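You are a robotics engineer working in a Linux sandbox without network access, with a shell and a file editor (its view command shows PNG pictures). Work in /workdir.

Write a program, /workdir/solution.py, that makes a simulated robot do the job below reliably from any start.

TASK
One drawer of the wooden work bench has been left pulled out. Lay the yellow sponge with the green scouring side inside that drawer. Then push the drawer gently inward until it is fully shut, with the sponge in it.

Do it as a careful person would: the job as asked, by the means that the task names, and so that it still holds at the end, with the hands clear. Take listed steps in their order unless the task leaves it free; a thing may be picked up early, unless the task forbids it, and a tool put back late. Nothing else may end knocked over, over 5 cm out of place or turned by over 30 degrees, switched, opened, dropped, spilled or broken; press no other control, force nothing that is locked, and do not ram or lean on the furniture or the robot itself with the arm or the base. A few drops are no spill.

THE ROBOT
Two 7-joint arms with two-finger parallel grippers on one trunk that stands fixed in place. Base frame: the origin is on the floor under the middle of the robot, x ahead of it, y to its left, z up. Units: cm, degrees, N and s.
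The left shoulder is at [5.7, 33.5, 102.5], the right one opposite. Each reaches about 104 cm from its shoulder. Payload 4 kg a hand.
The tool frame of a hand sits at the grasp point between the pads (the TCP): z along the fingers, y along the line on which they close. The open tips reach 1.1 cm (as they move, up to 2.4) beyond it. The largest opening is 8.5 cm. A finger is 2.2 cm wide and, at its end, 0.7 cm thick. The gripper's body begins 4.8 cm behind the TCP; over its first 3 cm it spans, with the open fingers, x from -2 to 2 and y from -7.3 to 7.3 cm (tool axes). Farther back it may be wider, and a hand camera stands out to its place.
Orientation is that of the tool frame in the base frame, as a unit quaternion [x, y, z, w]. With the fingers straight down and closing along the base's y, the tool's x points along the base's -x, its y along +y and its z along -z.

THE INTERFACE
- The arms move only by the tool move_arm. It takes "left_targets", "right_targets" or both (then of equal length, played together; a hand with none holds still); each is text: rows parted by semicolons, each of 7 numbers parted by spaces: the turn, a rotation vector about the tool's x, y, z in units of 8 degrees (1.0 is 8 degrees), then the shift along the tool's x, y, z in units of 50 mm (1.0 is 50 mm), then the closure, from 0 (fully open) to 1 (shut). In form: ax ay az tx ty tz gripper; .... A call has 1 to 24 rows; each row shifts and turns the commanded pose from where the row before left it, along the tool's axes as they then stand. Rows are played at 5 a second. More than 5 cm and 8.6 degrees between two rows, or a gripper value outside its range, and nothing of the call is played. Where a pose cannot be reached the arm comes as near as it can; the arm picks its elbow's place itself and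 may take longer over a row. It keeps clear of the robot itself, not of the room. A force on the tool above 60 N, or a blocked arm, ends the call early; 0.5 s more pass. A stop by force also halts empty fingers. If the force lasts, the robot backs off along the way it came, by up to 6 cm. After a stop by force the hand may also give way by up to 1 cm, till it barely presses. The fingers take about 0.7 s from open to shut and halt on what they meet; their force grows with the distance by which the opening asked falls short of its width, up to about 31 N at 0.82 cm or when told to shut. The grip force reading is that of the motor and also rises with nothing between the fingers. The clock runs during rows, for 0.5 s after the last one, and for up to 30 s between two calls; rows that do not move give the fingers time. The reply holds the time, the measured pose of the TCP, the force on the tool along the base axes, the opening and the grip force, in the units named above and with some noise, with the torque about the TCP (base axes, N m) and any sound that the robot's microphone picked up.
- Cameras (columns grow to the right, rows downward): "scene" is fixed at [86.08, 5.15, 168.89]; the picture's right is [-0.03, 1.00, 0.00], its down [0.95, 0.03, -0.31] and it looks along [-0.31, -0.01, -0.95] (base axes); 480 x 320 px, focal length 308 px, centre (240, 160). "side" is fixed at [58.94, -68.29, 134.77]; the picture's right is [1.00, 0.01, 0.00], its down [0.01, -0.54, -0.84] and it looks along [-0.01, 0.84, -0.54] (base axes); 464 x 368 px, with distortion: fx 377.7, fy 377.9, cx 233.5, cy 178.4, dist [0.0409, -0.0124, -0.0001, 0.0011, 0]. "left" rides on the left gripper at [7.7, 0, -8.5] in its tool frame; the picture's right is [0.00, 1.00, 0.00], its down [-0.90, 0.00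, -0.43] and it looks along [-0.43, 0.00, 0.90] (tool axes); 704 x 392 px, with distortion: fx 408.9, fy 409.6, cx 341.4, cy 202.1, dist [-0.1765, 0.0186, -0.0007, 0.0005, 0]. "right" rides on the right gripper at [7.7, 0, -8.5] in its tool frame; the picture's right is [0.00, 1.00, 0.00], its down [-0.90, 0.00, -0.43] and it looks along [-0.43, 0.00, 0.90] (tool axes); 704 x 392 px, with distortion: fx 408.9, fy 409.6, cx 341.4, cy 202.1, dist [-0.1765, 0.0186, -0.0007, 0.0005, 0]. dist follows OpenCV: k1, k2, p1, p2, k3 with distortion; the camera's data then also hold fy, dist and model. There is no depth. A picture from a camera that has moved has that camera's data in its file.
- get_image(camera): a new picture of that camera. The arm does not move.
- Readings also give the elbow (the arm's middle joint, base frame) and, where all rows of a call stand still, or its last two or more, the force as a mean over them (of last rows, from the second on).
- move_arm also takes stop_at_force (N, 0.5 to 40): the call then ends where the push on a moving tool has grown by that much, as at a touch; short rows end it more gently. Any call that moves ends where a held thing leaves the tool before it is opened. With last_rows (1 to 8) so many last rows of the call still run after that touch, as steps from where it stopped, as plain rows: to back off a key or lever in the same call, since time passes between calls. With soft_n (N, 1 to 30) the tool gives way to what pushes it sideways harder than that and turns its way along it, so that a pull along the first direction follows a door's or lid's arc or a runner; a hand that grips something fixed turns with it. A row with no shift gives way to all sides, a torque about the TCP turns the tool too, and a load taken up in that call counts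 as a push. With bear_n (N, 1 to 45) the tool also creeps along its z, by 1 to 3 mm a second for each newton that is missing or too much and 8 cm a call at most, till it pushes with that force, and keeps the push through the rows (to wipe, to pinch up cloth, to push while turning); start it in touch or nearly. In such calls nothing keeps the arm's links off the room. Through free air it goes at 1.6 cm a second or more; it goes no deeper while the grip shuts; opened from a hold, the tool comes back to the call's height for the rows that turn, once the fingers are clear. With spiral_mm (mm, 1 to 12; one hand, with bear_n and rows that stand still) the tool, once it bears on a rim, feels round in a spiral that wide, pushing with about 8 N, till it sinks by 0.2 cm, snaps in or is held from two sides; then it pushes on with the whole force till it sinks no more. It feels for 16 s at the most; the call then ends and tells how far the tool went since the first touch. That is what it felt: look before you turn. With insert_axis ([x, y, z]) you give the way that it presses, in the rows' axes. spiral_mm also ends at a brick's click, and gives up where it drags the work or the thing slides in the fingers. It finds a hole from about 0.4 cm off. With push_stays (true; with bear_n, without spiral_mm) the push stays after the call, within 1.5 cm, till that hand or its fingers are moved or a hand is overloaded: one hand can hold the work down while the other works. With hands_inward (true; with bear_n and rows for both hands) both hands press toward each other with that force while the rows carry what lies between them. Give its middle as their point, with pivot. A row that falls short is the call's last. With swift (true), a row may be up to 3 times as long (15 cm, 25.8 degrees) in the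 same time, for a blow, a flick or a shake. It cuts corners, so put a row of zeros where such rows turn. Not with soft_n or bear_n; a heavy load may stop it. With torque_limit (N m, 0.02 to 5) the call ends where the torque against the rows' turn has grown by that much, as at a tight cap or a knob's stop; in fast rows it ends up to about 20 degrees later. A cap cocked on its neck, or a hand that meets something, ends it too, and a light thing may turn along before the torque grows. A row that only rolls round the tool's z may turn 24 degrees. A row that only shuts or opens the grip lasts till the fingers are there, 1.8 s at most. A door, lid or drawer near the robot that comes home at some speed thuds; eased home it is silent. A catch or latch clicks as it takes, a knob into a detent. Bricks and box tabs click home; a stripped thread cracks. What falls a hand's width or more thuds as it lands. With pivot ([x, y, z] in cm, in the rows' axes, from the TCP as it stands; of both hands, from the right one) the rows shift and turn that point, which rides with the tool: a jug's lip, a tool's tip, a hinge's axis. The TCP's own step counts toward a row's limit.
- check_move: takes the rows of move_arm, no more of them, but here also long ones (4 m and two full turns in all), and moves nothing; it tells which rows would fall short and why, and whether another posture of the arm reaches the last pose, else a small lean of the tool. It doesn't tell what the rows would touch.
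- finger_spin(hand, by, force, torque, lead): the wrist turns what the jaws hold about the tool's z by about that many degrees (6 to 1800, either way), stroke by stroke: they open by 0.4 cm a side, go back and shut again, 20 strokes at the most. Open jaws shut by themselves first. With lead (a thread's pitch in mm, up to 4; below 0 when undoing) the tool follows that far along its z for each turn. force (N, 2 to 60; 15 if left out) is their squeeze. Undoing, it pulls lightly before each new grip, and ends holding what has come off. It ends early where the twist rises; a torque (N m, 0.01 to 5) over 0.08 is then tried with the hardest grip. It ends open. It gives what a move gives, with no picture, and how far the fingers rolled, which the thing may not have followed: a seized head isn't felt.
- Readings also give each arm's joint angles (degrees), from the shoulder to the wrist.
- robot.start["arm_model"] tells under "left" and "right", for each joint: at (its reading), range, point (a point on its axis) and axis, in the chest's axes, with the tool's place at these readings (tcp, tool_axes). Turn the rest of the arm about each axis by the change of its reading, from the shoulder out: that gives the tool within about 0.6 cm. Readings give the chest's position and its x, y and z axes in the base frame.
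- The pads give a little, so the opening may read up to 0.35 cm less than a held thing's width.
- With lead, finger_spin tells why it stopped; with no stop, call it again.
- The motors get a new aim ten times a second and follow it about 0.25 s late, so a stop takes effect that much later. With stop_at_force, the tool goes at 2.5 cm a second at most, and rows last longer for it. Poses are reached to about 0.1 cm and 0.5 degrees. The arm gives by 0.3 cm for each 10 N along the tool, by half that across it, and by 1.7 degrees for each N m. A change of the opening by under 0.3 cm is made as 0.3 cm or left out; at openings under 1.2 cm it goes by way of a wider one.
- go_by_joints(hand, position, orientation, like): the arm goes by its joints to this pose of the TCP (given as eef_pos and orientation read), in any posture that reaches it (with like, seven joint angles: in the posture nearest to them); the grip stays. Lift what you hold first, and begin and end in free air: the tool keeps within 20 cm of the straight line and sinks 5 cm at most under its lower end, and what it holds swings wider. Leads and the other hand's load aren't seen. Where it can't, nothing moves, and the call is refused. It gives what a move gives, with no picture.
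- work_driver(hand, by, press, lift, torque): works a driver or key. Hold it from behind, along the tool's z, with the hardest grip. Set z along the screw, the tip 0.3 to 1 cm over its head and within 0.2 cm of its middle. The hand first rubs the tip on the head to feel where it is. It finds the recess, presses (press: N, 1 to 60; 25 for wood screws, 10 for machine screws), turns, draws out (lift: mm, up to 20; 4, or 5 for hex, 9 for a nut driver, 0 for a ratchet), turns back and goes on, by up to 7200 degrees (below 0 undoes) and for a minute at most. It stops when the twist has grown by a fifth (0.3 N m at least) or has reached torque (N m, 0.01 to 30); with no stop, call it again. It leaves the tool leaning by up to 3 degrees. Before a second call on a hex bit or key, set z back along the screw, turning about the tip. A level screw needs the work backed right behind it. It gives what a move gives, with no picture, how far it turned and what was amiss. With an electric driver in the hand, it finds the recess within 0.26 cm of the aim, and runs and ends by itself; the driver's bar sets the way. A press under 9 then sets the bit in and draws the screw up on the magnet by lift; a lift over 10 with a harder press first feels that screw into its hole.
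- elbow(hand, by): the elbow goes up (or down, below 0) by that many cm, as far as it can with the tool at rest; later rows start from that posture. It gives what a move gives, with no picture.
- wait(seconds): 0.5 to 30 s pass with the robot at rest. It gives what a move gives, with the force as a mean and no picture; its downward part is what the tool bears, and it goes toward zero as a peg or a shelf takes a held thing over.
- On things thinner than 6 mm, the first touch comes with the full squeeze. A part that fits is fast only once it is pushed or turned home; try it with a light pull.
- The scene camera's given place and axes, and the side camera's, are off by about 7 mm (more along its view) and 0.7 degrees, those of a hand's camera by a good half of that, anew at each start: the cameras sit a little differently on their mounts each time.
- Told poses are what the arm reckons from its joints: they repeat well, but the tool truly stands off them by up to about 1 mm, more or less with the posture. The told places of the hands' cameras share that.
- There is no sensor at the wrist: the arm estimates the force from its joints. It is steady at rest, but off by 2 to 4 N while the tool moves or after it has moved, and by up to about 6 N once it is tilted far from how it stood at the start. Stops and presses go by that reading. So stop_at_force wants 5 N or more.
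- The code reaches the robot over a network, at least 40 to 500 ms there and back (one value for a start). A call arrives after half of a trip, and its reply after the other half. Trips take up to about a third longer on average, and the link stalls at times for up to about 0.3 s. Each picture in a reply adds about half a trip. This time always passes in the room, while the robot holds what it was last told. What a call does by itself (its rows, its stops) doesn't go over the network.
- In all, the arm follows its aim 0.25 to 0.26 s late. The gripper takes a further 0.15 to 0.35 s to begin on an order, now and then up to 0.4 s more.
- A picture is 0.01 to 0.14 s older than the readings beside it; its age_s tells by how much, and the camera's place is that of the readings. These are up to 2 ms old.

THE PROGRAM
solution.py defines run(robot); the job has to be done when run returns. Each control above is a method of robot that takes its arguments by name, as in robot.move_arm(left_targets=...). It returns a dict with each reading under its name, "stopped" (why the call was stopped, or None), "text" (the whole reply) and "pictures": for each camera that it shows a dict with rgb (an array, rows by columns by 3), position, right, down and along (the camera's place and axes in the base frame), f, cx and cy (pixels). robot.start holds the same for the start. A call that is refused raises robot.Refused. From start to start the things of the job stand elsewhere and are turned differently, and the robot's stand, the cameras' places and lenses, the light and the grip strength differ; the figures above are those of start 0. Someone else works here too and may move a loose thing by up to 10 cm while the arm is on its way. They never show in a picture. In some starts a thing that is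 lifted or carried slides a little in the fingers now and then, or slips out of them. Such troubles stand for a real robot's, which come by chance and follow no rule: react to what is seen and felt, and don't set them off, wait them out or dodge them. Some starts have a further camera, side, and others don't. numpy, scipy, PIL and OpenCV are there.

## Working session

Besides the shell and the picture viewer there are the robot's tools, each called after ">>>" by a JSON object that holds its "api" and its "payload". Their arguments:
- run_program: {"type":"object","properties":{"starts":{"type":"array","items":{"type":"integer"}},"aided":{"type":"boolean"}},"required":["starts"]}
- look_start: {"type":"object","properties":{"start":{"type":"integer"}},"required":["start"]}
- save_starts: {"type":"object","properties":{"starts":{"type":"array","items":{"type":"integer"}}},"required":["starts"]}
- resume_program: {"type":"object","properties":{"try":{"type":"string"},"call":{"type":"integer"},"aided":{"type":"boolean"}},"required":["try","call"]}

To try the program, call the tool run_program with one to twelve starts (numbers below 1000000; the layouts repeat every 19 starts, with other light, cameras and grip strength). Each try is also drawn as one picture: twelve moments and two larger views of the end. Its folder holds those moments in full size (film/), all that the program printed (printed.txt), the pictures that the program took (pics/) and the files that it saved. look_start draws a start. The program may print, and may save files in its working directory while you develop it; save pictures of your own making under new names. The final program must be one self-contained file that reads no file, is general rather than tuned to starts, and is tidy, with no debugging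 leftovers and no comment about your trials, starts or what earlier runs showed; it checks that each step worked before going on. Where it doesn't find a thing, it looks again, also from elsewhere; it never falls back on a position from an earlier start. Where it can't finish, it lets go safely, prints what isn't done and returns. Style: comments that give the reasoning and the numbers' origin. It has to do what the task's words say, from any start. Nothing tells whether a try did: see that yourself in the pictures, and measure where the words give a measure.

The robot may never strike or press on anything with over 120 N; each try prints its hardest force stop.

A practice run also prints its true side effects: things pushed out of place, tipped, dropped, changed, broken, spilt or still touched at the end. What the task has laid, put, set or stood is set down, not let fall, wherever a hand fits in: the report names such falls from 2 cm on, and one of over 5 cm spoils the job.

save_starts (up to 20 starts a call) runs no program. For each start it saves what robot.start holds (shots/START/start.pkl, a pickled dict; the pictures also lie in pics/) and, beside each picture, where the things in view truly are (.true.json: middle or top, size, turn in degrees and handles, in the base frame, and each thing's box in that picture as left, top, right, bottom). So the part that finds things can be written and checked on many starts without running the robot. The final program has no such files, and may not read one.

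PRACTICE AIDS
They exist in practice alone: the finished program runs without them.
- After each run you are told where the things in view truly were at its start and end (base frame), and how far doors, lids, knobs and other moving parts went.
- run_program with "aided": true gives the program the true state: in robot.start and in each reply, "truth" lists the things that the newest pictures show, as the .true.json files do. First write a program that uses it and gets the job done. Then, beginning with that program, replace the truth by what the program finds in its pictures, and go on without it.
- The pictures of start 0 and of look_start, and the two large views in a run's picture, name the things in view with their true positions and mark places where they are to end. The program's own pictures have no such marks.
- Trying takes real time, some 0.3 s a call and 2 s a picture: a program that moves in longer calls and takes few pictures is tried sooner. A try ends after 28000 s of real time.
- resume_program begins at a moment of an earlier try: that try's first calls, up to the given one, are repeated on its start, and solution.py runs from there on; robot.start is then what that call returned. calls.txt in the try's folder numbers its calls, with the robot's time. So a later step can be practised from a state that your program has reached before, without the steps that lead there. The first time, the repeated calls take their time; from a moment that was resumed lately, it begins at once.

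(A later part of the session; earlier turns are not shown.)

```bash
cd /workdir && ls && cat build.sh && wc -l src/* && cat src/1_head.py src/2_see.py
```

```text
build.sh
dev
pics
runs
shots
solution.py
src
start0
#!/bin/sh
cd /workdir; cat src/[1-5]_*.py > solution.py
[ "$1" = dev ] && cat dev/hooks.py >> solution.py
[ -n "$2" ] && { echo "$2" >> solution.py; cat dev/inject.py >> solution.py; }
python3 -c "import ast;ast.parse(open('/workdir/solution.py').read())"
   85 src/1_head.py
  395 src/2_see.py
  270 src/3_arm.py
  199 src/4_plan.py
  391 src/5_job.py
 1340 total
"""Lay the sponge in the work bench's open drawer, then push the drawer shut.

The bench and its drawer are found by fitting their outline to the border between
wood and everything else, the sponge by fitting a green and yellow block. Whatever
is not seen to be bare wood counts as an obstacle. A sponge that lies too far out,
or too close to other things, is first slid into the open with the fingertips.
It is then carried low over the bench and set down on the drawer's floor, and the
drawer is eased home by its handle until the hand feels the stop.

Units are cm, degrees and N. The bench frame has its origin on the floor under the
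top's front edge, in line with the drawer's middle: u runs into the bench, v along
the edge to the left.
"""
import contextlib
import itertools

import cv2
import numpy as np
from scipy import ndimage, optimize
from scipy.spatial.transform import Rotation, Slerp

UP = np.array([0.0, 0.0, 1.0])

# The furniture's sizes, triangulated with a hand camera; the heights of the top and
# of the drawer's floor were taken by touch. Where it stands is found at every run.
TOP_Z, TOP_UNDERSIDE_Z = 78.0, 74.0
DRAWER_FLOOR_Z, DRAWER_RIM_Z = 65.7, 72.2
PANEL_Z = (64.5, 73.5)      # lower and upper edge of the drawer's front panel
PANEL_HALF, BOX_HALF, INSIDE_HALF = 21.5, 21.0, 19.7
FRONT_WALL = 3.0            # the panel and the box's front wall together
SHUT_FRONT = 2.0            # a shut drawer's face lies this far behind the top's edge
HANDLE_Z, HANDLE_OUT, HANDLE_HALF, HANDLE_RADIUS = 69.0, 3.2, 6.0, 0.55
SHELF_U, SHELF_Z = 2.5, 21.0        # front edge of the wooden shelf under the bench
TALLEST = 21.0              # the gas cans with their caps; unseen places count as this tall

SPONGE_SIZE = np.array([9.0, 6.0, 3.2])
SCOURER = 0.7               # thickness of the green layer


class Unfinished(Exception):
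    """A step cannot be completed; the text tells why."""


def turn_z(degrees):
    return Rotation.from_euler("z", degrees, degrees=True).as_matrix()


def direction(degrees):
    return np.array([np.cos(np.radians(degrees)), np.sin(np.radians(degrees)), 0.0])


def azimuth(vector):
    return np.degrees(np.arctan2(vector[1], vector[0]))


def unit(vectors):
    return vectors / np.linalg.norm(vectors, axis=-1, keepdims=True)


def grid(us, vs, z):
    """Points (u, v, z), indexed by u and then v."""
    u, v = np.meshgrid(us, vs, indexing="ij")
    return np.stack([u, v, np.full(u.shape, float(z))], -1)


def disc(radius):
    steps = np.arange(-int(radius), int(radius) + 1)
    return (np.hypot(*np.meshgrid(steps, steps)) <= radius).astype(np.uint8)


def ramp(values, low, high):
    """A soft threshold: 0 up to low, 1 from high on."""
    return np.clip((values - low) / (high - low), 0.0, 1.0)


def refine(score, start, steps):
    """The arguments near start that maximise score; steps sets the scale of the search."""
    start, steps = np.asarray(start, float), np.asarray(steps, float)
    simplex = np.vstack([np.zeros(len(start)), np.eye(len(start))])
    best = optimize.minimize(
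        lambda x: -score(start + x * steps), simplex[0], method="Nelder-Mead",
        options={"initial_simplex": simplex, "xatol": 0.03, "fatol": 1e-3, "maxfev": 250})
    return start + best.x * steps, -best.fun


# ----------------------------------------------------------------------------- pictures

class View:
    """One picture with its camera's geometry and its colours as log ratios.

    The ratios log(R/G) and log(G/B) stay the same in shade, and a colour cast only
    shifts them. Typical values: floor and arms (0.05, 0.07), wood (0.20, 0.29),
    yellow foam (0.15, 0.75), green scourer (-0.50, 0.42).
    """

    WOOD = np.array([0.20, 0.29], np.float32)

    def __init__(self, camera, picture):
        self.camera = camera
        self.on_hand = camera in ("left", "right")
        self.origin = np.asarray(picture["position"], float)
        self.axes = np.array([picture["right"], picture["down"], picture["along"]], float)
        self.focal = np.array([picture["f"], picture.get("fy", picture["f"])])
        self.centre = np.array([picture["cx"], picture["cy"]])
        self.distortion = picture.get("dist", np.zeros(5))
        # The offset keeps the grain of nearly black pixels from passing for colour.
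        rgb = cv2.GaussianBlur(np.asarray(picture["rgb"], np.float32), (0, 0), 1.0) + 4.0
        self.size = np.array(rgb.shape[1::-1])
        self.brightness = rgb[..., 1]
        self.ratios = np.log(rgb[..., :2] / rgb[..., 1:])
        self.warmth = self.ratios.sum(-1)
        self.green = self.yellow = self.wood = None
        self.sponge = None      # as this picture shows it, once it has been found there

    def project(self, points):
        """Pixels of points in the base frame, and whether each is in the picture."""
        local = (np.asarray(points) - self.origin) @ self.axes.T
        depth = np.maximum(local[..., 2], 0.5)
        x, y = local[..., 0] / depth, local[..., 1] / depth
        r2 = np.minimum(x * x + y * y, 2.2)     # the lens polynomial folds back beyond
        k1, k2, p1, p2, k3 = self.distortion
        gain = 1 + r2 * (k1 + r2 * (k2 + r2 * k3))
        bent = np.stack([x * gain + 2 * p1 * x * y + p2 * (r2 + 2 * x * x),
                         y * gain + 2 * p2 * x * y + p1 * (r2 + 2 * y * y)], -1)
        pixels = bent * self.focal + self.centre
        inside = ((pixels >= 0) & (pixels <= self.size - 1)).all(-1)
        return pixels, inside & (r2 < 2.2) & (local[..., 2] > 0.5)

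    def sample(self, image, points):
        """The image's values where the points show (0 outside), and which of them show."""
        pixels, inside = self.project(points)
        values = ndimage.map_coordinates(
            image, [pixels[..., 1], pixels[..., 0]], order=1, output=np.float32)
        return values * inside, inside

    def pixels_per_cm(self, point):
        return self.focal[0] / np.linalg.norm(point - self.origin)

    def woodiness(self):
        """+1 for wood and -1 for grey, split by Otsu's rule; needs no knowledge of the bench."""
        levels = np.uint8(255 * ramp(self.warmth, -0.2, 0.8))
        level = cv2.threshold(levels, 0, 255, cv2.THRESH_OTSU)[0]
        split = level / 255 - 0.2
        if levels[levels >= level].mean() - levels[levels <= level].mean() < 0.2 * 255:
            split = 0.3         # only one of the two shows: halfway between their typical values
        return 2 * ramp(self.warmth, split - 0.15, split + 0.15) - 1

    def wood_colour(self, bench):
        """The bench's ratios in this picture, or None if too little of it shows."""
        points = bench.to_base(np.concatenate([
            grid(np.arange(1, 35), np.arange(-45, 45), TOP_Z).reshape(-1, 3),
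            grid(np.arange(-15, -2), np.arange(-17, 18), DRAWER_FLOOR_Z).reshape(-1, 3)]))
        pixels, inside = self.project(points)
        columns, rows = np.round(pixels[inside]).astype(int).T
        # An arm in front of the bench is grey, and the median ignores what stands on it.
        ratios = self.ratios[rows, columns][self.woodiness()[rows, columns] > 0]
        return np.median(ratios, axis=0) if len(ratios) > 300 else None

    def classify(self, wood_colour):
        """Sorts the pixels into green, yellow and wood, with the camera's cast removed."""
        a, b = np.moveaxis(self.ratios - wood_colour + self.WOOD, -1, 0)
        # Grey and wood lie on the line b = 1.45 a; both of the sponge's colours well above it.
        above = b - 1.45 * a
        sponge = ramp(above, 0.20, 0.34) * ramp(b, 0.06, 0.16)
        self.green = np.float32(sponge * ramp(a, 0.02, -0.10))
        self.yellow = np.float32(sponge - self.green)
        # Sheen pales the wood toward grey; dark cans that mirror it fail on brightness.
        wood = (np.abs(above) < 0.16) & (a + b > 0.26) & (a + b < 0.95)
        if wood.any():
            wood &= self.brightness > 0.42 * np.median(self.brightness[wood])
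        self.wood = wood.astype(np.uint8)


# -------------------------------------------------------------------------------- bench

class Bench:
    """The bench, given by its drawer's face: that face's middle (x, y) and its u, front."""

    def __init__(self, x, y, yaw, front):
        self.numbers = np.array([x, y, yaw, front], float)
        self.yaw, self.front = yaw, front
        self.axes = turn_z(yaw)
        self.inward = self.axes[:, 0]
        self.origin = np.array([x, y, 0.0]) - front * self.inward
        self.middle = (front + FRONT_WALL) / 2      # the u halfway along the drawer's open part

    def with_front(self, front):
        return Bench(*self.to_base([front, 0.0, 0.0])[:2], self.yaw, front)

    def to_base(self, points):
        return np.asarray(points, float) @ self.axes.T + self.origin

    def to_local(self, points):
        return (np.asarray(points, float) - self.origin) @ self.axes

    def outline(self, view):
        """Points on the wooden outline as that camera sees it, with outward directions.

        Of a face turned to the camera the lower edge borders on the background,
        of one turned away the upper edge.
        """
        u, v, _ = self.to_local(view.origin)
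        edges = [((self.front, -PANEL_HALF), (self.front, PANEL_HALF), (-1, 0),
                  PANEL_Z[0] if u < self.front else PANEL_Z[1])]
        for side in (-1, 1):
            edges.append(((self.front + 2, side * BOX_HALF), (self.front + 10, side * BOX_HALF),
                          (0, side), PANEL_Z[0] if side * v > BOX_HALF else DRAWER_RIM_Z))
            edges.append(((0, side * (BOX_HALF + 3)), (0, side * 42), (-1, 0),
                          TOP_UNDERSIDE_Z if u < 0 else TOP_Z))
            if u < 0:   # the shelf shows; left out, its edge would be taken for the top's
                edges.append(((SHELF_U, side * 20), (SHELF_U, side * 38), (-1, 0), SHELF_Z))
        points = [np.linspace((*start, z), (*end, z), 30) for start, end, _, z in edges]
        outward = [np.tile((*out, 0.0), (30, 1)) for _, _, out, _ in edges]
        return self.to_base(np.concatenate(points)), np.concatenate(outward) @ self.axes.T


def guess_benches(views):
    """Rough poses, best first: a wooden rectangle that juts from a wooden edge over grey floor."""
    xs, ys = np.arange(-40.0, 161.0), np.arange(-140.0, 141.0)
    plan = np.zeros((len(xs), len(ys)), np.float32)
    for view in views:
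        plan += view.sample(view.woodiness(), grid(xs, ys, DRAWER_RIM_Z))[0]
    plan = np.clip(plan, -1, 1)
    half = 46
    cells = grid(np.arange(-half, half + 1), np.arange(-half, half + 1), 0)
    found = []
    for yaw, front in itertools.product(np.arange(-105, 106, 3), (-11, -17, -23, -29)):
        u, v, _ = np.moveaxis(cells @ turn_z(yaw), -1, 0)
        v = np.abs(v)
        # Close to the bench its lower shelf shows beside the drawer, so that part is left out.
        parts = [(1.0, (u > front) & (u < 0) & (v < BOX_HALF)),
                 (0.7, (u > 1) & (u < 12) & (v < 42)),
                 (-1.0, (u > front - 10) & (u < front - 1) & (v < 28)),
                 (-0.7, (u > front - 1) & (u < front / 2) & (v > BOX_HALF + 1) & (v < 31))]
        template = sum(weight * part / part.sum() for weight, part in parts)
        match = cv2.matchTemplate(plan, np.float32(template), cv2.TM_CCORR)
        _, score, _, (column, row) = cv2.minMaxLoc(match)
        x, y, _ = np.array([xs[row + half], ys[column + half], 0]) + front * direction(yaw)
        found.append((score, Bench(x, y, yaw, front)))
    found.sort(key=lambda entry: -entry[0])
    return [bench for _, bench in found[:8]]


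def fit_bench(bench, views, rough=True):
    """Moves the outline onto the step from wood to grey. Returns the bench and the share that fits."""
    images = [view.woodiness() for view in views]
    # A hand camera is nearer and better placed than the fixed ones, so it counts for more.
    weights = [1.0 if view.on_hand else 0.3 for view in views]

    def contrast(numbers, reach):
        total = seen = 0.0
        offsets = np.array([-1.0, -0.4, 0.4, 1.0])[:, None, None] * reach
        for view, image, weight in zip(views, images, weights):
            points, outward = Bench(*numbers).outline(view)
            values, inside = view.sample(image, points + offsets * outward)
            inside = inside.all(0)
            total += weight * ((values[:2].sum(0) - values[2:].sum(0)) / 4)[inside].sum()
            seen += weight * inside.sum()
        return total, seen

    numbers = bench.numbers
    for reach in (4.0, 2.0, 0.8) if rough else (0.8,):
        if reach > 1:   # the pull-out has false optima, so all of its range is tried
            numbers = max(([*numbers[:3], front] for front in np.arange(-31.0, -7.0)),
                          key=lambda n: contrast(n, 2.0)[0])
        numbers, _ = refine(lambda n: contrast(n, reach)[0], numbers, [reach / 2] * 4)
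    total, seen = contrast(numbers, 1.5)
    return Bench(*numbers), total / max(seen, 1.0)


def front_by_handle(view, bench):
    """The u of a nearly shut drawer's face, from its steel bar before the wooden shelf, or None."""
    fronts = np.arange(-8.0, 5.0, 0.2)
    bars = bench.to_base(grid(fronts - HANDLE_OUT, np.arange(-4.0, 4.1, 0.5), HANDLE_Z))
    wood = view.woodiness()
    before, on, behind = (view.sample(wood, bars + aside * bench.inward)[0].mean(1)
                          for aside in (-1.2, 0.0, 1.2))
    contrast = np.minimum(before, behind) - on
    return fronts[contrast > 0.8 * contrast.max()].mean() if contrast.max() > 0.5 else None


# ------------------------------------------------------------------------------- sponge

class Sponge:
    """A sponge at rest on a level support. Its own x is its length, its z the green side."""

    RESTS = {"green up": np.eye(3),
             "yellow up": Rotation.from_euler("x", 180, degrees=True).as_matrix(),
             "on its edge": Rotation.from_euler("x", 90, degrees=True).as_matrix(),
             "on its end": Rotation.from_euler("y", 90, degrees=True).as_matrix()}

    def __init__(self, x, y, yaw, support, rest):
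        self.yaw, self.support, self.rest = yaw, support, rest
        self.extent = np.abs(self.RESTS[rest]) @ SPONGE_SIZE    # along yaw, across it, upward
        self.centre = np.array([x, y, support + self.extent[2] / 2])
        self.axes = turn_z(yaw) @ self.RESTS[rest]
        self.flat = rest in ("green up", "yellow up")
        self.in_drawer = support == DRAWER_FLOOR_Z

    def moved(self, shift, turn=0.0):
        x, y = self.centre[:2] + shift[:2]
        return Sponge(x, y, self.yaw + turn, self.support, self.rest)


def sponge_layers():
    """Outline points of the foam and of the scourer in the sponge's own axes."""
    a, b, c = SPONGE_SIZE / 2
    cut = 0.35                  # the corners are rounded
    ring = [(sx * x, sy * y) for sx in (-1, 1) for sy in (-1, 1)
            for x, y in ((a, b - cut), (a - cut, b), (0, b), (a, 0))]
    return np.array([[(x, y, z) for x, y in ring for z in levels]
                     for levels in ((-c, c - SCOURER), (c - SCOURER, c))])


SPONGE_LAYERS = sponge_layers()


def draw_sponge(view, sponge, scale=1.0):
    """The sponge as that camera would show it: 1 for yellow, 2 for green, 3 around it."""
    pixels = view.project(sponge.centre + SPONGE_LAYERS @ sponge.axes.T)[0]
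    pixels = np.clip((pixels + 0.5) * scale - 0.5, -3000, 3000)
    whole = pixels.reshape(-1, 2)
    border = whole.mean(0) + 1.3 * (whole - whole.mean(0))
    shapes = [(border, 3), (pixels[0], 1), (pixels[1], 2)]
    if (view.origin - sponge.centre) @ sponge.axes[:, 2] < SPONGE_SIZE[2] / 2 - SCOURER:
        shapes[1:] = shapes[:0:-1]      # seen from the yellow side, the foam is in front
    labels = np.zeros(np.round(view.size[::-1] * scale).astype(int), np.uint8)
    for points, label in shapes:
        hull = cv2.convexHull(np.round(points * 16).astype(np.int32))
        cv2.fillConvexPoly(labels, hull, label, shift=4)
    return labels


def sponge_matcher(view, near):
    """A function that gives the overlap, 0 to 1, of a sponge near that point with the picture."""
    scale = min(1.0, 12.0 / view.pixels_per_cm(near))       # 12 px a cm are plenty
    size = tuple(np.round(view.size * scale).astype(int))
    green, yellow = (cv2.resize(image, size, interpolation=cv2.INTER_AREA)
                     for image in (view.green, view.yellow))

    def overlap(sponge):
        if view.project(sponge.centre + SPONGE_LAYERS @ sponge.axes.T)[1].mean() < 0.4:
            return 0.0
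        labels = draw_sponge(view, sponge, scale)
        x, y, width, height = cv2.boundingRect(labels)
        box = np.s_[y:y + height, x:x + width]
        labels = labels[box].ravel()
        greens, yellows = (np.bincount(labels, image[box].ravel(), 4) for image in (green, yellow))
        area = np.bincount(labels, minlength=4)
        return (yellows[1] + greens[2]) / (area[1] + area[2] + greens[3] + yellows[3] + 1)

    return overlap


def fit_sponge(view, guess):
    """The best fit near a guess, as (overlap, Sponge)."""
    overlap = sponge_matcher(view, guess.centre)

    def score(change):
        return overlap(guess.moved(change[:2], change[2]))

    # From a rough place the best yaw may be a false one, so turned starts are tried as well.
    change, _ = max((refine(score, [0, 0, turn], [1.5, 1.5, 15.0]) for turn in (0, 60, -60)),
                    key=lambda result: result[1])
    change, best = refine(score, change, [-0.4, -0.4, -4.0])
    return best, guess.moved(change[:2], change[2])


def shows_foam(view, sponge):
    """Seen at 25 degrees or more the foam makes 11 % of the outline; a green can has none."""
    labels = draw_sponge(view, sponge) % 3
    return view.yellow[labels == 1].sum() > 0.06 * np.count_nonzero(labels)


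def sponge_spots(view, bench):
    """Places on the top and in the drawer that show a sponge-sized patch of its colours."""
    cell = 0.5
    inner, outer = disc(3 / cell), disc(8 / cell)
    spots = []
    for support, us, vs in ((TOP_Z, (-6, 55), (-115, 115)),
                            (DRAWER_FLOOR_Z, (bench.front, 12), (-BOX_HALF, BOX_HALF))):
        points = bench.to_base(grid(np.arange(*us, cell), np.arange(*vs, cell), support + 2))
        plan = view.sample(view.green + view.yellow, points)[0]
        filled = cv2.filter2D(plan, -1, inner / inner.sum(), borderType=cv2.BORDER_CONSTANT)
        around = cv2.filter2D(plan, -1, outer / outer.sum(), borderType=cv2.BORDER_CONSTANT)
        patch = filled - 0.7 * around
        peaks = (patch == ndimage.maximum_filter(patch, int(6 / cell))) & (patch > 0.25)
        for point, strength in zip(points[peaks], patch[peaks]):
            # The line of sight either meets the top or passes its edge into the drawer.
            share = (view.origin[2] - TOP_Z) / (view.origin[2] - point[2])
            crossing = view.origin + share * (point - view.origin)
            if (bench.to_local(crossing)[0] > 0) == (support == TOP_Z):
                spots.append((strength, point, support))
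    spots.sort(key=lambda spot: -spot[0])
    return [spot[1:] for spot in spots[:6]]


def find_sponges(view, bench):
    """What might be the sponge in a picture, as (score, Sponge), best first."""
    found = []
    for point, support in sponge_spots(view, bench):
        overlap = sponge_matcher(view, point)
        for rest in Sponge.RESTS:
            # Slide along the line of sight to the height of this rest's middle.
            height = Sponge(0, 0, 0, support, rest).centre[2]
            sight = point - view.origin
            x, y, _ = point + sight * (height - point[2]) / sight[2]
            yaws = range(0, 180 if rest.endswith("up") else 360, 20)
            guess = max((Sponge(x, y, yaw, support, rest) for yaw in yaws), key=overlap)
            if overlap(guess) > 0.3:
                score, sponge = fit_sponge(view, guess)
                found.append((score * (1.0 if shows_foam(view, sponge) else 0.6), sponge))
    return sorted(found, key=lambda entry: -entry[0])


# ---------------------------------------------------------------------------- obstacles

class Heights:
    """For every place, the height from which on it is known to be free.

    A line of sight that ends on bare wood or on the sponge crosses only air, and things
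    stand on their feet, so all above such a point is free as well. The sponge is left out.
    """

    CELL = 0.5
    US, VS = np.arange(-45.0, 60.0, CELL), np.arange(-120.0, 120.0, CELL)

    def __init__(self, bench, views):
        self.bench = bench
        self.widened = {}
        cells = grid(self.US, self.VS, TOP_Z)
        u, v = cells[..., 0], np.abs(cells[..., 1])
        self.z = np.where(u > -5, PANEL_Z[1], 0.0)      # handles stand out under the edge
        self.z[(u > bench.front - 4) & (v < PANEL_HALF)] = PANEL_Z[1]
        self.z[(u > bench.front + 2) & (v < PANEL_HALF)] = DRAWER_RIM_Z
        self.z[(u > bench.front + FRONT_WALL) & (v < INSIDE_HALF)] = DRAWER_FLOOR_Z
        self.z[u >= 0] = TOP_Z
        # The very edge cannot be told from the floor behind it, and nothing could stand there.
        top = u >= 3.5
        self.z[top] += self.carve(bench.to_base(cells[top]), views)

    def carve(self, points, views):
        """How high above the top each of its points may be covered."""
        covered = np.full(len(points), TALLEST)
        behind_sponge = np.zeros(len(points), bool)
        for view in views:
            scale = view.pixels_per_cm(self.bench.to_base([15, 0, TOP_Z]))
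            if view.on_hand:
                scale = view.focal[0] * -view.axes[2, 2] / (view.origin[2] - TOP_Z)
            outline, sponge = np.zeros_like(view.wood), view.sponge
            if sponge is not None:
                outline = draw_sponge(view, sponge) % 3
                outline = cv2.dilate(np.uint8(outline > 0), disc(0.6 * scale))
                behind_sponge |= view.sample(outline, points)[0] > 0.5
                under = np.abs((points - sponge.centre) @ turn_z(sponge.yaw))[:, :2]
                covered[(under < sponge.extent[:2] / 2 + 0.5).all(1)] = 0.0
            # Specks of either kind go; the rest shrinks by what the camera's place may be off.
            bare = cv2.morphologyEx(view.wood, cv2.MORPH_OPEN, disc(0.3 * scale)) | outline
            bare = cv2.morphologyEx(bare, cv2.MORPH_CLOSE, disc(0.6 * scale))
            doubt = (0.4 if view.on_hand else 3.0) * scale
            bare = np.uint8(cv2.distanceTransform(bare, cv2.DIST_L2, 3) > doubt)
            for height in (0.0, 1.5, 3.0, 4.5, 7.0, 10.0, 14.0, 18.0):
                open_cells = np.flatnonzero(covered > height)
                image = bare if height > SPONGE_SIZE[2] else bare & (1 - outline)
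                seen = view.sample(image, points[open_cells] + height * UP)[0] > 0.5
                covered[open_cells[seen]] = height
        covered[behind_sponge & (covered < 5)] = 0.0    # nothing that low stands so close to it
        return covered

    def gap(self, points, margin):
        """How far points stand above the highest thing within margin of them."""
        if margin not in self.widened:
            self.widened[margin] = cv2.dilate(self.z, disc(margin / self.CELL))
        local = self.bench.to_local(points)
        rows, columns = (
            np.clip((local[..., k] - axis[0]) / self.CELL + 0.5, 0, len(axis) - 1).astype(int)
            for k, axis in enumerate((self.US, self.VS)))
        return local[..., 2] - self.widened[margin][rows, columns]
```

```bash
cd /workdir && cat src/3_arm.py src/4_plan.py
```

```text
# ------------------------------------------------------------------------ poses and arms

FULL_OPENING = 8.5
FINGER_HALF = 1.1           # half of a finger's width
CAMERA_PLACE = np.array([7.7, 0.0, -8.5])           # the hand camera, in tool axes
CAMERA_ALONG = np.array([-0.43, 0.0, 0.90])
SAFE_Z = TOP_Z + TALLEST + 4.0                      # a TCP this high passes over everything


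def make_pose(position, axes):
    """Poses are 4 x 4 matrices; arrays of them are paths or sets of options."""
    position = np.asarray(position, float)
    poses = np.zeros(np.broadcast_shapes(position.shape[:-1], axes.shape[:-2]) + (4, 4))
    poses[..., :3, :3], poses[..., :3, 3], poses[..., 3, 3] = axes, position, 1.0
    return poses


def hand_axes(heading, pitch=0.0, roll=0.0):
    """Fingers down, the camera trailing the heading; pitch swings the tips along the heading."""
    angles = np.stack(np.broadcast_arrays(heading, roll, 180.0 - np.asarray(pitch)), -1)
    return Rotation.from_euler("ZXY", angles, degrees=True).as_matrix()


def shifted(poses, shift):
    return make_pose(poses[..., :3, 3] + shift, poses[..., :3, :3])


def backed_off(poses, distance):
    return shifted(poses, -distance * poses[..., :3, 2])


def carried_along(poses, start, shifts, turns):
    """The poses turned about the upright through the point start, then shifted."""
    turn = Rotation.from_rotvec(np.multiply.outer(turns, UP), degrees=True).as_matrix()
    return make_pose(start + shifts - turn @ start, turn) @ poses


def riding_points(poses, points):
    """Points given in tool axes, in the base frame for each pose."""
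    return points @ np.swapaxes(poses[..., :3, :3], -1, -2) + poses[..., None, :3, 3]


def options(*choices):
    """Every combination of the choices, as one array for each of them."""
    return np.array(list(itertools.product(*choices)), float).T


def line(start, end, long_way=False):
    """A straight path. Lean and spin change separately, so the wrist goes straight as well."""
    leans, spins = [], []
    for pose in (start, end):
        normal = np.cross(-UP, pose[:3, 2])
        sine = np.linalg.norm(normal)
        leans.append(normal / max(sine, 1e-9) * np.arctan2(sine, -pose[2, 2]))
        spins.append(azimuth(Rotation.from_rotvec(-leans[-1]).apply(-pose[:3, 0])))
    spin = (spins[1] - spins[0] + 180) % 360 - 180
    if long_way:
        spin -= np.copysign(360, spin)
    count = max(np.linalg.norm(end[:3, 3] - start[:3, 3]), abs(spin) / 4,
                np.degrees(np.linalg.norm(leans[1] - leans[0])) / 3)
    share = np.linspace(0, 1, int(count) + 2)
    axes = Rotation.from_rotvec(np.linspace(*leans, len(share))).as_matrix()
    return make_pose(np.linspace(start[:3, 3], end[:3, 3], len(share)),
                     axes @ hand_axes(spins[0] + share * spin))


def tip_reach(opening):
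    """How far the tips reach past the TCP; they swing on 5.7 cm links, from 1.0 to 2.4 cm."""
    return np.sqrt(5.7 ** 2 - (opening / 2 - 0.5) ** 2) - 3.28


def edge_points(low, high):
    """Points at most 1.5 cm apart on the edges of a box."""
    spans = [np.linspace(a, b, int(abs(b - a) / 1.5) + 2) for a, b in zip(low, high)]
    points = options(*spans).T
    return points[((points == low) | (points == high)).sum(1) >= 2]


def hand_shape(opening):
    """Points on the fingertips and on the rest of the hand, as the side camera shows them."""
    inner, tip = opening / 2, tip_reach(opening)
    tips = edge_points((-FINGER_HALF, inner, tip - 2.0), (FINGER_HALF, inner + 1.0, tip))
    parts = [edge_points((-1.5, inner, tip - 4.3), (1.5, inner + 1.5, tip - 3.5)),
             edge_points((-2.0, 0.0, -7.0), (2.0, inner + 3.2, tip - 4.3)),     # finger links
             edge_points((-2.0, 0.0, -10.4), (2.0, 7.4, -5.0)),                 # knuckles
             edge_points((-5.6, 0.0, -13.0), (-3.0, 2.0, -8.0)),                # connector
             edge_points((6.4, 0.0, -12.0), (9.0, 1.5, -7.9)),                  # camera
             edge_points((9.0, 0.0, -12.0), (10.2, 1.5, -10.0)),
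             edge_points((3.5, 0.0, -18.0), (8.4, 4.6, -13.5))]                 # wrist module
    angle, back = options(np.radians(np.arange(0, 181, 30)), np.arange(8.5, 34.0, 3.0))
    radius = np.where(back < 22, 3.9, 4.7)
    parts.append(np.stack([radius * np.cos(angle), radius * np.sin(angle), -back], -1))
    return [np.concatenate([half, half * [1, -1, 1]]) for half in (tips, np.concatenate(parts))]


def hand_is_clear(poses, heights, margin, opening=FULL_OPENING, with_tips=True):
    """Whether the hand keeps margin from things sideways, and 1 cm upward but for its tips."""
    tips, body = hand_shape(opening)
    clear = heights.gap(riding_points(poses, body), margin).min(-1) > 1.0
    if with_tips:
        clear &= heights.gap(riding_points(poses, tips), margin).min(-1) > 0.2
    return clear


class Arm:
    """One arm: its latest readings, a model of its reach, and its moves."""

    def __init__(self, robot, side):
        self.robot, self.side = robot, side
        self.outward = 1.0 if side == "left" else -1.0
        model = robot.start["arm_model"][side]
        shoulder, elbow, wrist = (np.array(model["point"][k]) for k in (1, 3, 5))
        self.shoulder = (np.array(robot.start["chest position"])
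                         + shoulder @ np.array(robot.start["chest axes"]))
        self.upper, self.fore = np.linalg.norm(elbow - shoulder), np.linalg.norm(wrist - elbow)
        self.hand = np.linalg.norm(model["tcp"] - wrist)
        self.reach = self.upper + self.fore - 2.0       # leaves room for corrections
        self.opening = FULL_OPENING
        self.read(robot.start)

    def read(self, reply):
        self.pose = make_pose(reply[self.side + "_eef_pos"],
                              Rotation.from_quat(reply[self.side + "_orientation"]).as_matrix())
        self.force = np.array(reply[self.side + "_ft_force"])
        self.grip_force = reply[self.side + "_grasp_force"]
        self.joints = np.array(reply[self.side + "_joint angles"])
        self.stopped = reply["stopped"]

    @property
    def position(self):
        return self.pose[:3, 3]

    @property
    def holding(self):
        """Squeezed foam pushes back with about 5 N; parted, empty fingers read under 1 N."""
        return self.grip_force > 2.0

    @property
    def wound_up(self):
        """With the upper arm upright, joints 1 and 3 can drift against each other to their ends."""
        return self.joints[1] < 20 and abs(self.joints[0]) > 60

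    def unwind(self):
        """Turns joint 1 back to its middle, and joint 3 against it, with the hand in its place."""
        like = self.joints - self.joints[0] * np.array([1, 0, 1, 0, 0, 0, 0])
        with contextlib.suppress(self.robot.Refused):       # the arm is then only less handy
            self.read(self.robot.go_by_joints(
                hand=self.side, position=self.position.tolist(), like=like.tolist(),
                orientation=Rotation.from_matrix(self.pose[:3, :3]).as_quat().tolist()))

    def wrist_offset(self, poses):
        return poses[..., :3, 3] - self.hand * poses[..., :3, 2] - self.shoulder

    def posture(self, poses):
        """The wrist's distance from the shoulder and the angles of joints 6 and 7.

        Left to itself the arm holds its elbow 30 degrees outward of straight up.
        Joint 7 has its gap, from 175 to -175, where the camera faces the forearm.
        """
        offset = self.wrist_offset(poses)
        distance = np.linalg.norm(offset, axis=-1)
        along = unit(offset)
        sideways = unit(np.cross(UP, along))
        out = (np.cos(np.radians(30)) * np.cross(along, sideways)
               + np.sin(np.radians(30)) * self.outward * sideways)
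        ahead = (self.upper ** 2 - self.fore ** 2 + distance ** 2) / (2 * distance)
        aside = np.sqrt(np.maximum(self.upper ** 2 - ahead ** 2, 0.0))
        forearm = unit(offset - ahead[..., None] * along - aside[..., None] * out)
        x, y, z = np.moveaxis(np.einsum("...ij,...i->...j", poses[..., :3, :3], forearm), -1, 0)
        return (distance, np.degrees(np.arccos(np.clip(z, -1, 1))),
                np.degrees(np.arctan2(-self.outward * y, x)))

    def strain(self, poses):
        """0 for an easy pose, more toward the joints' ends, infinite when too close to them."""
        distance, bend, spin = self.posture(poses)
        cost = (ramp(distance, self.reach - 4, self.reach) + ramp(np.abs(spin), 135, 165)
                + ramp(bend, 35, 15) + 2 * ramp(bend, 85, 105))
        possible = ((distance > 28) & (distance < self.reach + 0.1) & (np.abs(spin) < 165)
                    & (bend > 15) & (bend < 105))
        return np.where(possible, cost, np.inf)

    def crosses_gap(self, path):
        """Whether a path from the present pose would wind joint 7 past its end."""
        spin = np.degrees(np.unwrap(np.radians(self.posture(path)[2])))
        return abs(spin[-1] + 360 * round((self.joints[6] - spin[0]) / 360)) > 180

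    def eased(self, poses):
        """The poses, leaned away from the shoulder just as far as the reach asks."""
        for _ in range(4):
            offset = self.wrist_offset(poses)
            excess = np.maximum(np.linalg.norm(offset, axis=-1) - self.reach, 0.0)
            lean = unit(np.cross(poses[..., :3, 2], offset)) * (excess / self.hand)[..., None]
            poses = make_pose(poses[..., :3, 3],
                              Rotation.from_rotvec(lean).as_matrix() @ poses[..., :3, :3])
        return poses

    def raised(self, pose):
        """The pose at a safe height, drawn toward the shoulder as far as the reach asks."""
        pose = shifted(pose, max(SAFE_Z - pose[2, 3], 0.0) * UP)
        offset = self.wrist_offset(pose)
        level = offset * [1, 1, 0]
        excess = np.linalg.norm(level) - np.sqrt((self.reach - 2) ** 2 - offset[2] ** 2)
        return shifted(pose, -max(excess, 0.0) * unit(level))

    def rows(self, path, step, most=None):
        """Rows for move_arm from the present pose along a path, step cm or 6 degrees each."""
        path = np.concatenate([[self.pose], path])
        turns = Rotation.from_matrix(path[:, :3, :3])
        lengths = np.maximum(np.linalg.norm(np.diff(path[:, :3, 3], axis=0), axis=1) / step,
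                             np.degrees((turns[:-1].inv() * turns[1:]).magnitude()) / 6.0)
        times = np.concatenate([[0.0], np.cumsum(lengths + 1e-6)])
        count = int(np.ceil(times[-1]))
        at = np.linspace(0.0, times[-1], min(count, most or count) + 1)
        places = np.stack([np.interp(at, times, path[:, k, 3]) for k in range(3)], -1)
        turns = Slerp(times, turns)(at)
        return np.column_stack([(turns[:-1].inv() * turns[1:]).as_rotvec(degrees=True) / 8.0,
                                turns[:-1].inv().apply(np.diff(places, axis=0)) / 5.0])

    def targets(self, rows):
        closure = 1.0 - self.opening / FULL_OPENING
        text = "; ".join(" ".join(f"{value:.5f}" for value in (*row, closure)) for row in rows)
        return {self.side + "_targets": text}

    def can_follow(self, path):
        """Asks the robot, which also knows its own trunk and its other arm."""
        reply = self.robot.check_move(**self.targets(self.rows(path, 3.0, most=24)))
        return "fall short" not in reply["text"]

    def play(self, rows, **guard):
        for first in range(0, len(rows), 24):
            self.read(self.robot.move_arm(**self.targets(rows[first:first + 24]), **guard))
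            if self.stopped:
                break

    def follow(self, path, speed=14.0, **guard):
        """Moves along a path at speed cm/s (5 rows a second). Tells whether it got to the end."""
        self.play(self.rows(path, speed / 5), **guard)
        miss = np.linalg.inv(self.pose) @ path[-1]
        return (not self.stopped and np.linalg.norm(miss[:3, 3]) < 0.8
                and np.degrees(Rotation.from_matrix(miss[:3, :3]).magnitude()) < 3.0)

    def go(self, goal, speed=14.0, **guard):
        return self.follow(line(self.pose, goal), speed, **guard)

    def set_opening(self, opening):
        if opening != self.opening:
            self.opening = opening
            self.play(np.zeros((3, 6)))

    def route(self, goal, heights, onward=None):
        """A free path to the goal, directly or by way of a safe height, or None.

        onward is what is to follow from there, and must be possible as well.
        """
        paths = [np.concatenate([line(self.pose, start), line(start, end, long_way), line(end, goal)])
                 for start in (self.pose, self.raised(self.pose))
                 for end in (goal, self.raised(goal)) for long_way in (False, True)]
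        for path in sorted(paths, key=self.crosses_gap):
            clear = hand_is_clear(path, heights, 2.0)
            # The hand may start and end closer to things than it should pass them.
            ends = [np.linalg.norm(path[:, :3, 3] - stop[:3, 3], axis=1) < 4.0
                    for stop in (self.pose, goal)]
            clear |= (ends[0] | ends[1]) & hand_is_clear(path, heights, 0.5, with_tips=False)
            clear |= np.abs(path - self.pose).max((1, 2)) < 1e-6
            if clear.all() and self.can_follow(
                    path if onward is None else np.concatenate([path, onward])):
                return path
        return None


# ----------------------------------------------------------------------------- planning

SQUEEZED = 4.6              # opening that holds the 6 cm of foam firmly without crushing it
HOVER = 7.0                 # from here the camera shows the whole sponge between the fingers
LIFT = 3.0                  # carried this low, a sponge that slips just settles on the top
PLAN_MARGIN, LEAST_MARGIN = 2.0, 1.0        # the hand camera places things to within 1 cm


def ranked(costs, most):
    """Indices of the cheapest possible options."""
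    return [k for k in np.argsort(costs)[:most] if np.isfinite(costs[k])]


def viewpoints(arm, target, heading, spread):
    """High poses, best first, whose camera aims at the target from within spread of a heading."""
    turn, pitch = options(np.linspace(-spread, spread, 9), range(0, 41, 8))
    axes = hand_axes(heading + turn, pitch)
    place, along = axes @ CAMERA_PLACE, axes @ CAMERA_ALONG
    distance = (target[2] - SAFE_Z - place[:, 2]) / along[:, 2]
    poses = make_pose(target - distance[:, None] * along - place, axes)
    return poses[ranked(arm.strain(poses) + pitch / 20 + np.abs(turn) / spread, 6)]


def grasp_options(arm, sponge, heights):
    """Poses that take the sponge across its width, and their costs.

    Pitch keeps both pads level, so it is the cheap way to gain reach or room. Roll
    lifts one pad: at 10 degrees it still covers half of the sponge's thickness.
    """
    flip, pitch, roll, offset = options((0, 180), (0, 10, -10, 20, -20, 28, -28, 35, -35),
                                        (0, 5, -5, 10, -10), (0, 1.5, -1.5))
    axes = hand_axes(sponge.yaw + flip, pitch, roll)
    # The part of the pads that meets the foam has its middle 0.9 cm past the TCP.
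    places = sponge.centre + offset[:, None] * direction(sponge.yaw) - 0.9 * axes[..., 2]
    lowest = np.minimum(*((axes @ hand_shape(opening)[0].T)[:, 2].min(-1)
                          for opening in (FULL_OPENING, SQUEEZED)))
    places[:, 2] = sponge.support + 0.45 - lowest
    poses = make_pose(places, axes)
    costs = (np.maximum(arm.strain(poses), arm.strain(backed_off(poses, HOVER)))
             + (pitch / 25) ** 2 + (roll / 7) ** 2 + np.abs(offset) / 2
             + np.abs(arm.posture(poses)[2] - arm.posture(arm.pose)[2]) / 200)
    if heights is not None:
        left = np.flatnonzero(np.isfinite(costs))
        way_in = np.stack([backed_off(poses[left], d) for d in (0.0, HOVER / 2, HOVER)])
        costs[left[~hand_is_clear(way_in, heights, PLAN_MARGIN).all(0)]] = np.inf
        costs[left] += 0.7 * ~hand_is_clear(poses[left], heights, 2 * PLAN_MARGIN)
    return poses, costs


def carry_paths(arm, sponge, grasp, heights):
    """Yields (path, set-down pose), best first, from the lifted grasp to above the drawer's floor.

    The path keeps over the top until the drawer is under it, so a sponge that slips
    out cannot fall to the floor.
    """
    bench = heights.bench
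    # The sponge lines up with the pads, so it lies level once the grasp's roll is taken out.
    heading, _, pitch = Rotation.from_matrix(grasp[:3, :3]).as_euler("ZXY", degrees=True)
    level = make_pose(grasp[:3, 3], hand_axes(heading, 180.0 - pitch))
    half = sponge.extent / 2
    corners = sponge.centre + edge_points(-half, half) @ turn_z(sponge.yaw).T
    load = (corners - level[:3, 3]) @ level[:3, :3]
    u0, v0, z0 = bench.to_local(sponge.centre)
    u, v, turn = options(bench.middle + np.array([0, 1.5, -1.5]), range(-12, 13, 3),
                         range(-180, 181, 15))
    places = bench.to_base(np.stack([u, v, np.full(len(u), DRAWER_FLOOR_Z + half[2])], -1))
    downs = carried_along(level, sponge.centre, places - sponge.centre, turn)
    rise = sponge.support + LIFT - DRAWER_FLOOR_Z
    costs = (np.maximum(arm.strain(downs), arm.strain(shifted(downs, rise * UP)))
             + np.abs(turn) / 90 + (v / 12) ** 2 + np.abs(u - bench.middle) / 5)
    for margin, price in ((PLAN_MARGIN, np.inf), (3.0, 0.7)):
        fits = (hand_is_clear(downs, heights, margin)
                & (heights.gap(riding_points(downs, load), margin).min(-1) > -0.5))
        costs[~fits] += price
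    for k, early in itertools.product(ranked(costs, 25), (True, False)):
        stops = [(u0, v0)]
        if not sponge.in_drawer:
            # Out from among the things, along the edge, and over it 9 cm or more inside the walls.
            drift = 0.4 * max(u0 - 7.0, 0.0)
            v1 = np.clip(v[k], v0 - drift, v0 + drift)
            stops += [(min(u0, 7.0), v1), (min(u0, 4.0), np.clip(v1, -11.0, 11.0))]
        stops = bench.to_base([(*stop, z0 + LIFT) for stop in (*stops, (u[k], v[k]))])
        # The hand turns either from the first bend on, or only on the last stretch.
        run = np.concatenate([[0], np.cumsum(np.linalg.norm(np.diff(stops, axis=0), axis=1) + 0.1)])
        at = np.linspace(0, run[-1], int(run[-1] + abs(turn[k]) / 4) + 2)
        shifts = np.stack([np.interp(at, run, stops[:, axis]) for axis in range(3)], -1)
        begin = run[min(1, len(run) - 2)] if early else run[-2]
        path = arm.eased(carried_along(level, sponge.centre, shifts - sponge.centre,
                                       turn[k] * ramp(at, begin, run[-1])))
        if (np.isfinite(arm.strain(path)).all()
                and hand_is_clear(path, heights, LEAST_MARGIN, SQUEEZED).all()
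                and heights.gap(riding_points(path, load), 0.5).min() > 0.5):
            yield path, downs[k]


def slide_goals(arm, sponge, heights):
    """(shift, turn) of the slides worth making, best first."""
    bench = heights.bench
    if not sponge.flat:
        # Pulled over toward its yellow face it lands green side up; else the other way.
        return [(6.0 * sign * sponge.axes[:, 2], 0.0) for sign in (-1, 1)]
    if sponge.in_drawer:
        _, v, z = bench.to_local(sponge.centre)
        shift = bench.to_base([bench.middle, np.clip(v, -9.0, 9.0), z]) - sponge.centre
        return [(shift, 0.0)] if np.linalg.norm(shift) > 1.5 else []
    homeward = azimuth(arm.shoulder - sponge.centre)
    goals = []
    for bearing, distance, turn in itertools.product(
            (homeward, homeward - 25, homeward + 25, bench.yaw + 180), (5, 8, 12, 16), (0, -25, 25)):
        shift = distance * direction(bearing)
        goal = sponge.moved(shift, turn)
        if bench.to_local(goal.centre)[0] > 7.0:        # its corners reach 5.4 cm
            grasp_cost = min(grasp_options(arm, goal, heights)[1].min(), 10.0 - distance / 4)
            goals.append((grasp_cost + distance / 12 + abs(turn) / 50, shift, turn))
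    return [goal[1:] for goal in sorted(goals, key=lambda goal: goal[0])]


def slide_paths(arm, sponge, shift, turn, heights):
    """Yields (path, opening), best first, of the fingertips drawing the sponge along.

    Foam grips wood so well that it rolls over when it is drawn by its middle. The tips
    therefore dent its top just inside the edge that trails, spread so that they steer it.
    """
    share = np.linspace(0, 1, int(np.linalg.norm(shift)) + 2)
    half = sponge.extent / 2
    foot = make_pose(sponge.centre, turn_z(sponge.yaw))
    swept = riding_points(carried_along(foot, sponge.centre, np.outer(share, shift), share * turn),
                          edge_points(-half + [0.5, 0.5, 0], half - [0.5, 0.5, 0]))
    if not sponge.in_drawer and heights.gap(swept, 0.0).min() < -2.0:
        return
    found = []
    for quarter, flip, lean in itertools.product(range(4), (0, 180), (15, 25, 33, 40, 50)):
        outward = sponge.yaw + 90 * quarter
        if direction(outward) @ unit(shift) > -0.6:
            continue
        opening = half[1 - quarter % 2]                 # half of that edge's length
        axes = hand_axes(outward + flip, -lean if flip else lean)
        touch = (sponge.centre + (half[quarter % 2] - 0.8) * direction(outward)
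                 + (half[2] - 0.5) * UP)
        corner = [-FINGER_HALF if flip else FINGER_HALF, 0.0, tip_reach(opening)]
        path = carried_along(make_pose(touch - axes @ corner, axes), sponge.centre,
                             np.outer(share, shift), share * turn)
        whole = np.concatenate([[backed_off(path[0], HOVER)], path, [shifted(path[-1], 4 * UP)]])
        cost = arm.strain(whole).max() + abs(lean - 30) / 20 + flip / 360
        if np.isfinite(cost) and hand_is_clear(whole, heights, 1.5, opening, with_tips=False).all():
            found.append((cost, path, opening))
    for _, path, opening in sorted(found, key=lambda entry: entry[0]):
        yield path, opening


class Push:
    """The poses in which the side of the shut fingertips bears on the middle of the handle.

    At the end the hand leans back by 30 degrees, which keeps it 2 cm off the top's edge;
    at the start it may have to stand straighter, for the robot's trunk.
    """

    def __init__(self, bench, turn, flip, first_lean):
        self.bench, self.turn, self.flip, self.first_lean = bench, turn, flip, first_lean
        # The bar's axis, in tool axes: against the fingers' side, 1.2 cm up from the tips.
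        self.bar = np.array([(FINGER_HALF + HANDLE_RADIUS) * (1 if flip else -1), 0.0,
                             tip_reach(0.0) - 1.2])
        # Turned, the pair of fingers meets the bar sooner, with an edge 1 cm off its middle.
        self.before_face = HANDLE_OUT + abs(np.sin(np.radians(turn)))

    def pose(self, front):
        """The pose for the drawer's face at that u."""
        lean = np.interp(front, [self.bench.front, max(-6.0, self.bench.front + 1)],
                         [self.first_lean, 30.0])
        axes = hand_axes(self.bench.yaw + self.turn + self.flip, -lean if self.flip else lean)
        bar = self.bench.to_base([front - self.before_face, 0.0, HANDLE_Z])
        return make_pose(bar - axes @ self.bar, axes)

    def path(self, first, last):
        return np.array([self.pose(front) for front in np.linspace(first, last, 14)])

    def front_at(self, pose):
        """The u of the drawer's face when the hand bears on the handle in that pose.

        The arm sags under the load, so the bar may lie further up the fingers.
        """
        bar, along = riding_points(pose, self.bar[None])[0], pose[:3, 2]
        bar += along * (HANDLE_Z - bar[2]) / along[2]
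        return self.bench.to_local(bar)[0] + self.before_face


def push_options(arm, bench):
    """The pushes that this arm might make, best first."""
    found = []
    for turn, flip, first_lean in itertools.product((0, 15, -15, 30, -30), (0, 180), (30, 18, 6)):
        push = Push(bench, turn, flip, first_lean)
        path = push.path(bench.front - 3.0, SHUT_FRONT + 2.0)
        cost = (arm.strain(np.concatenate([[shifted(path[0], 12 * UP)], path])).max()
                + abs(turn) / 20 + flip / 150 + (30 - first_lean) / 30)
        if np.isfinite(cost):
            found.append((cost, push))
    return [push for _, push in sorted(found, key=lambda entry: entry[0])]
```

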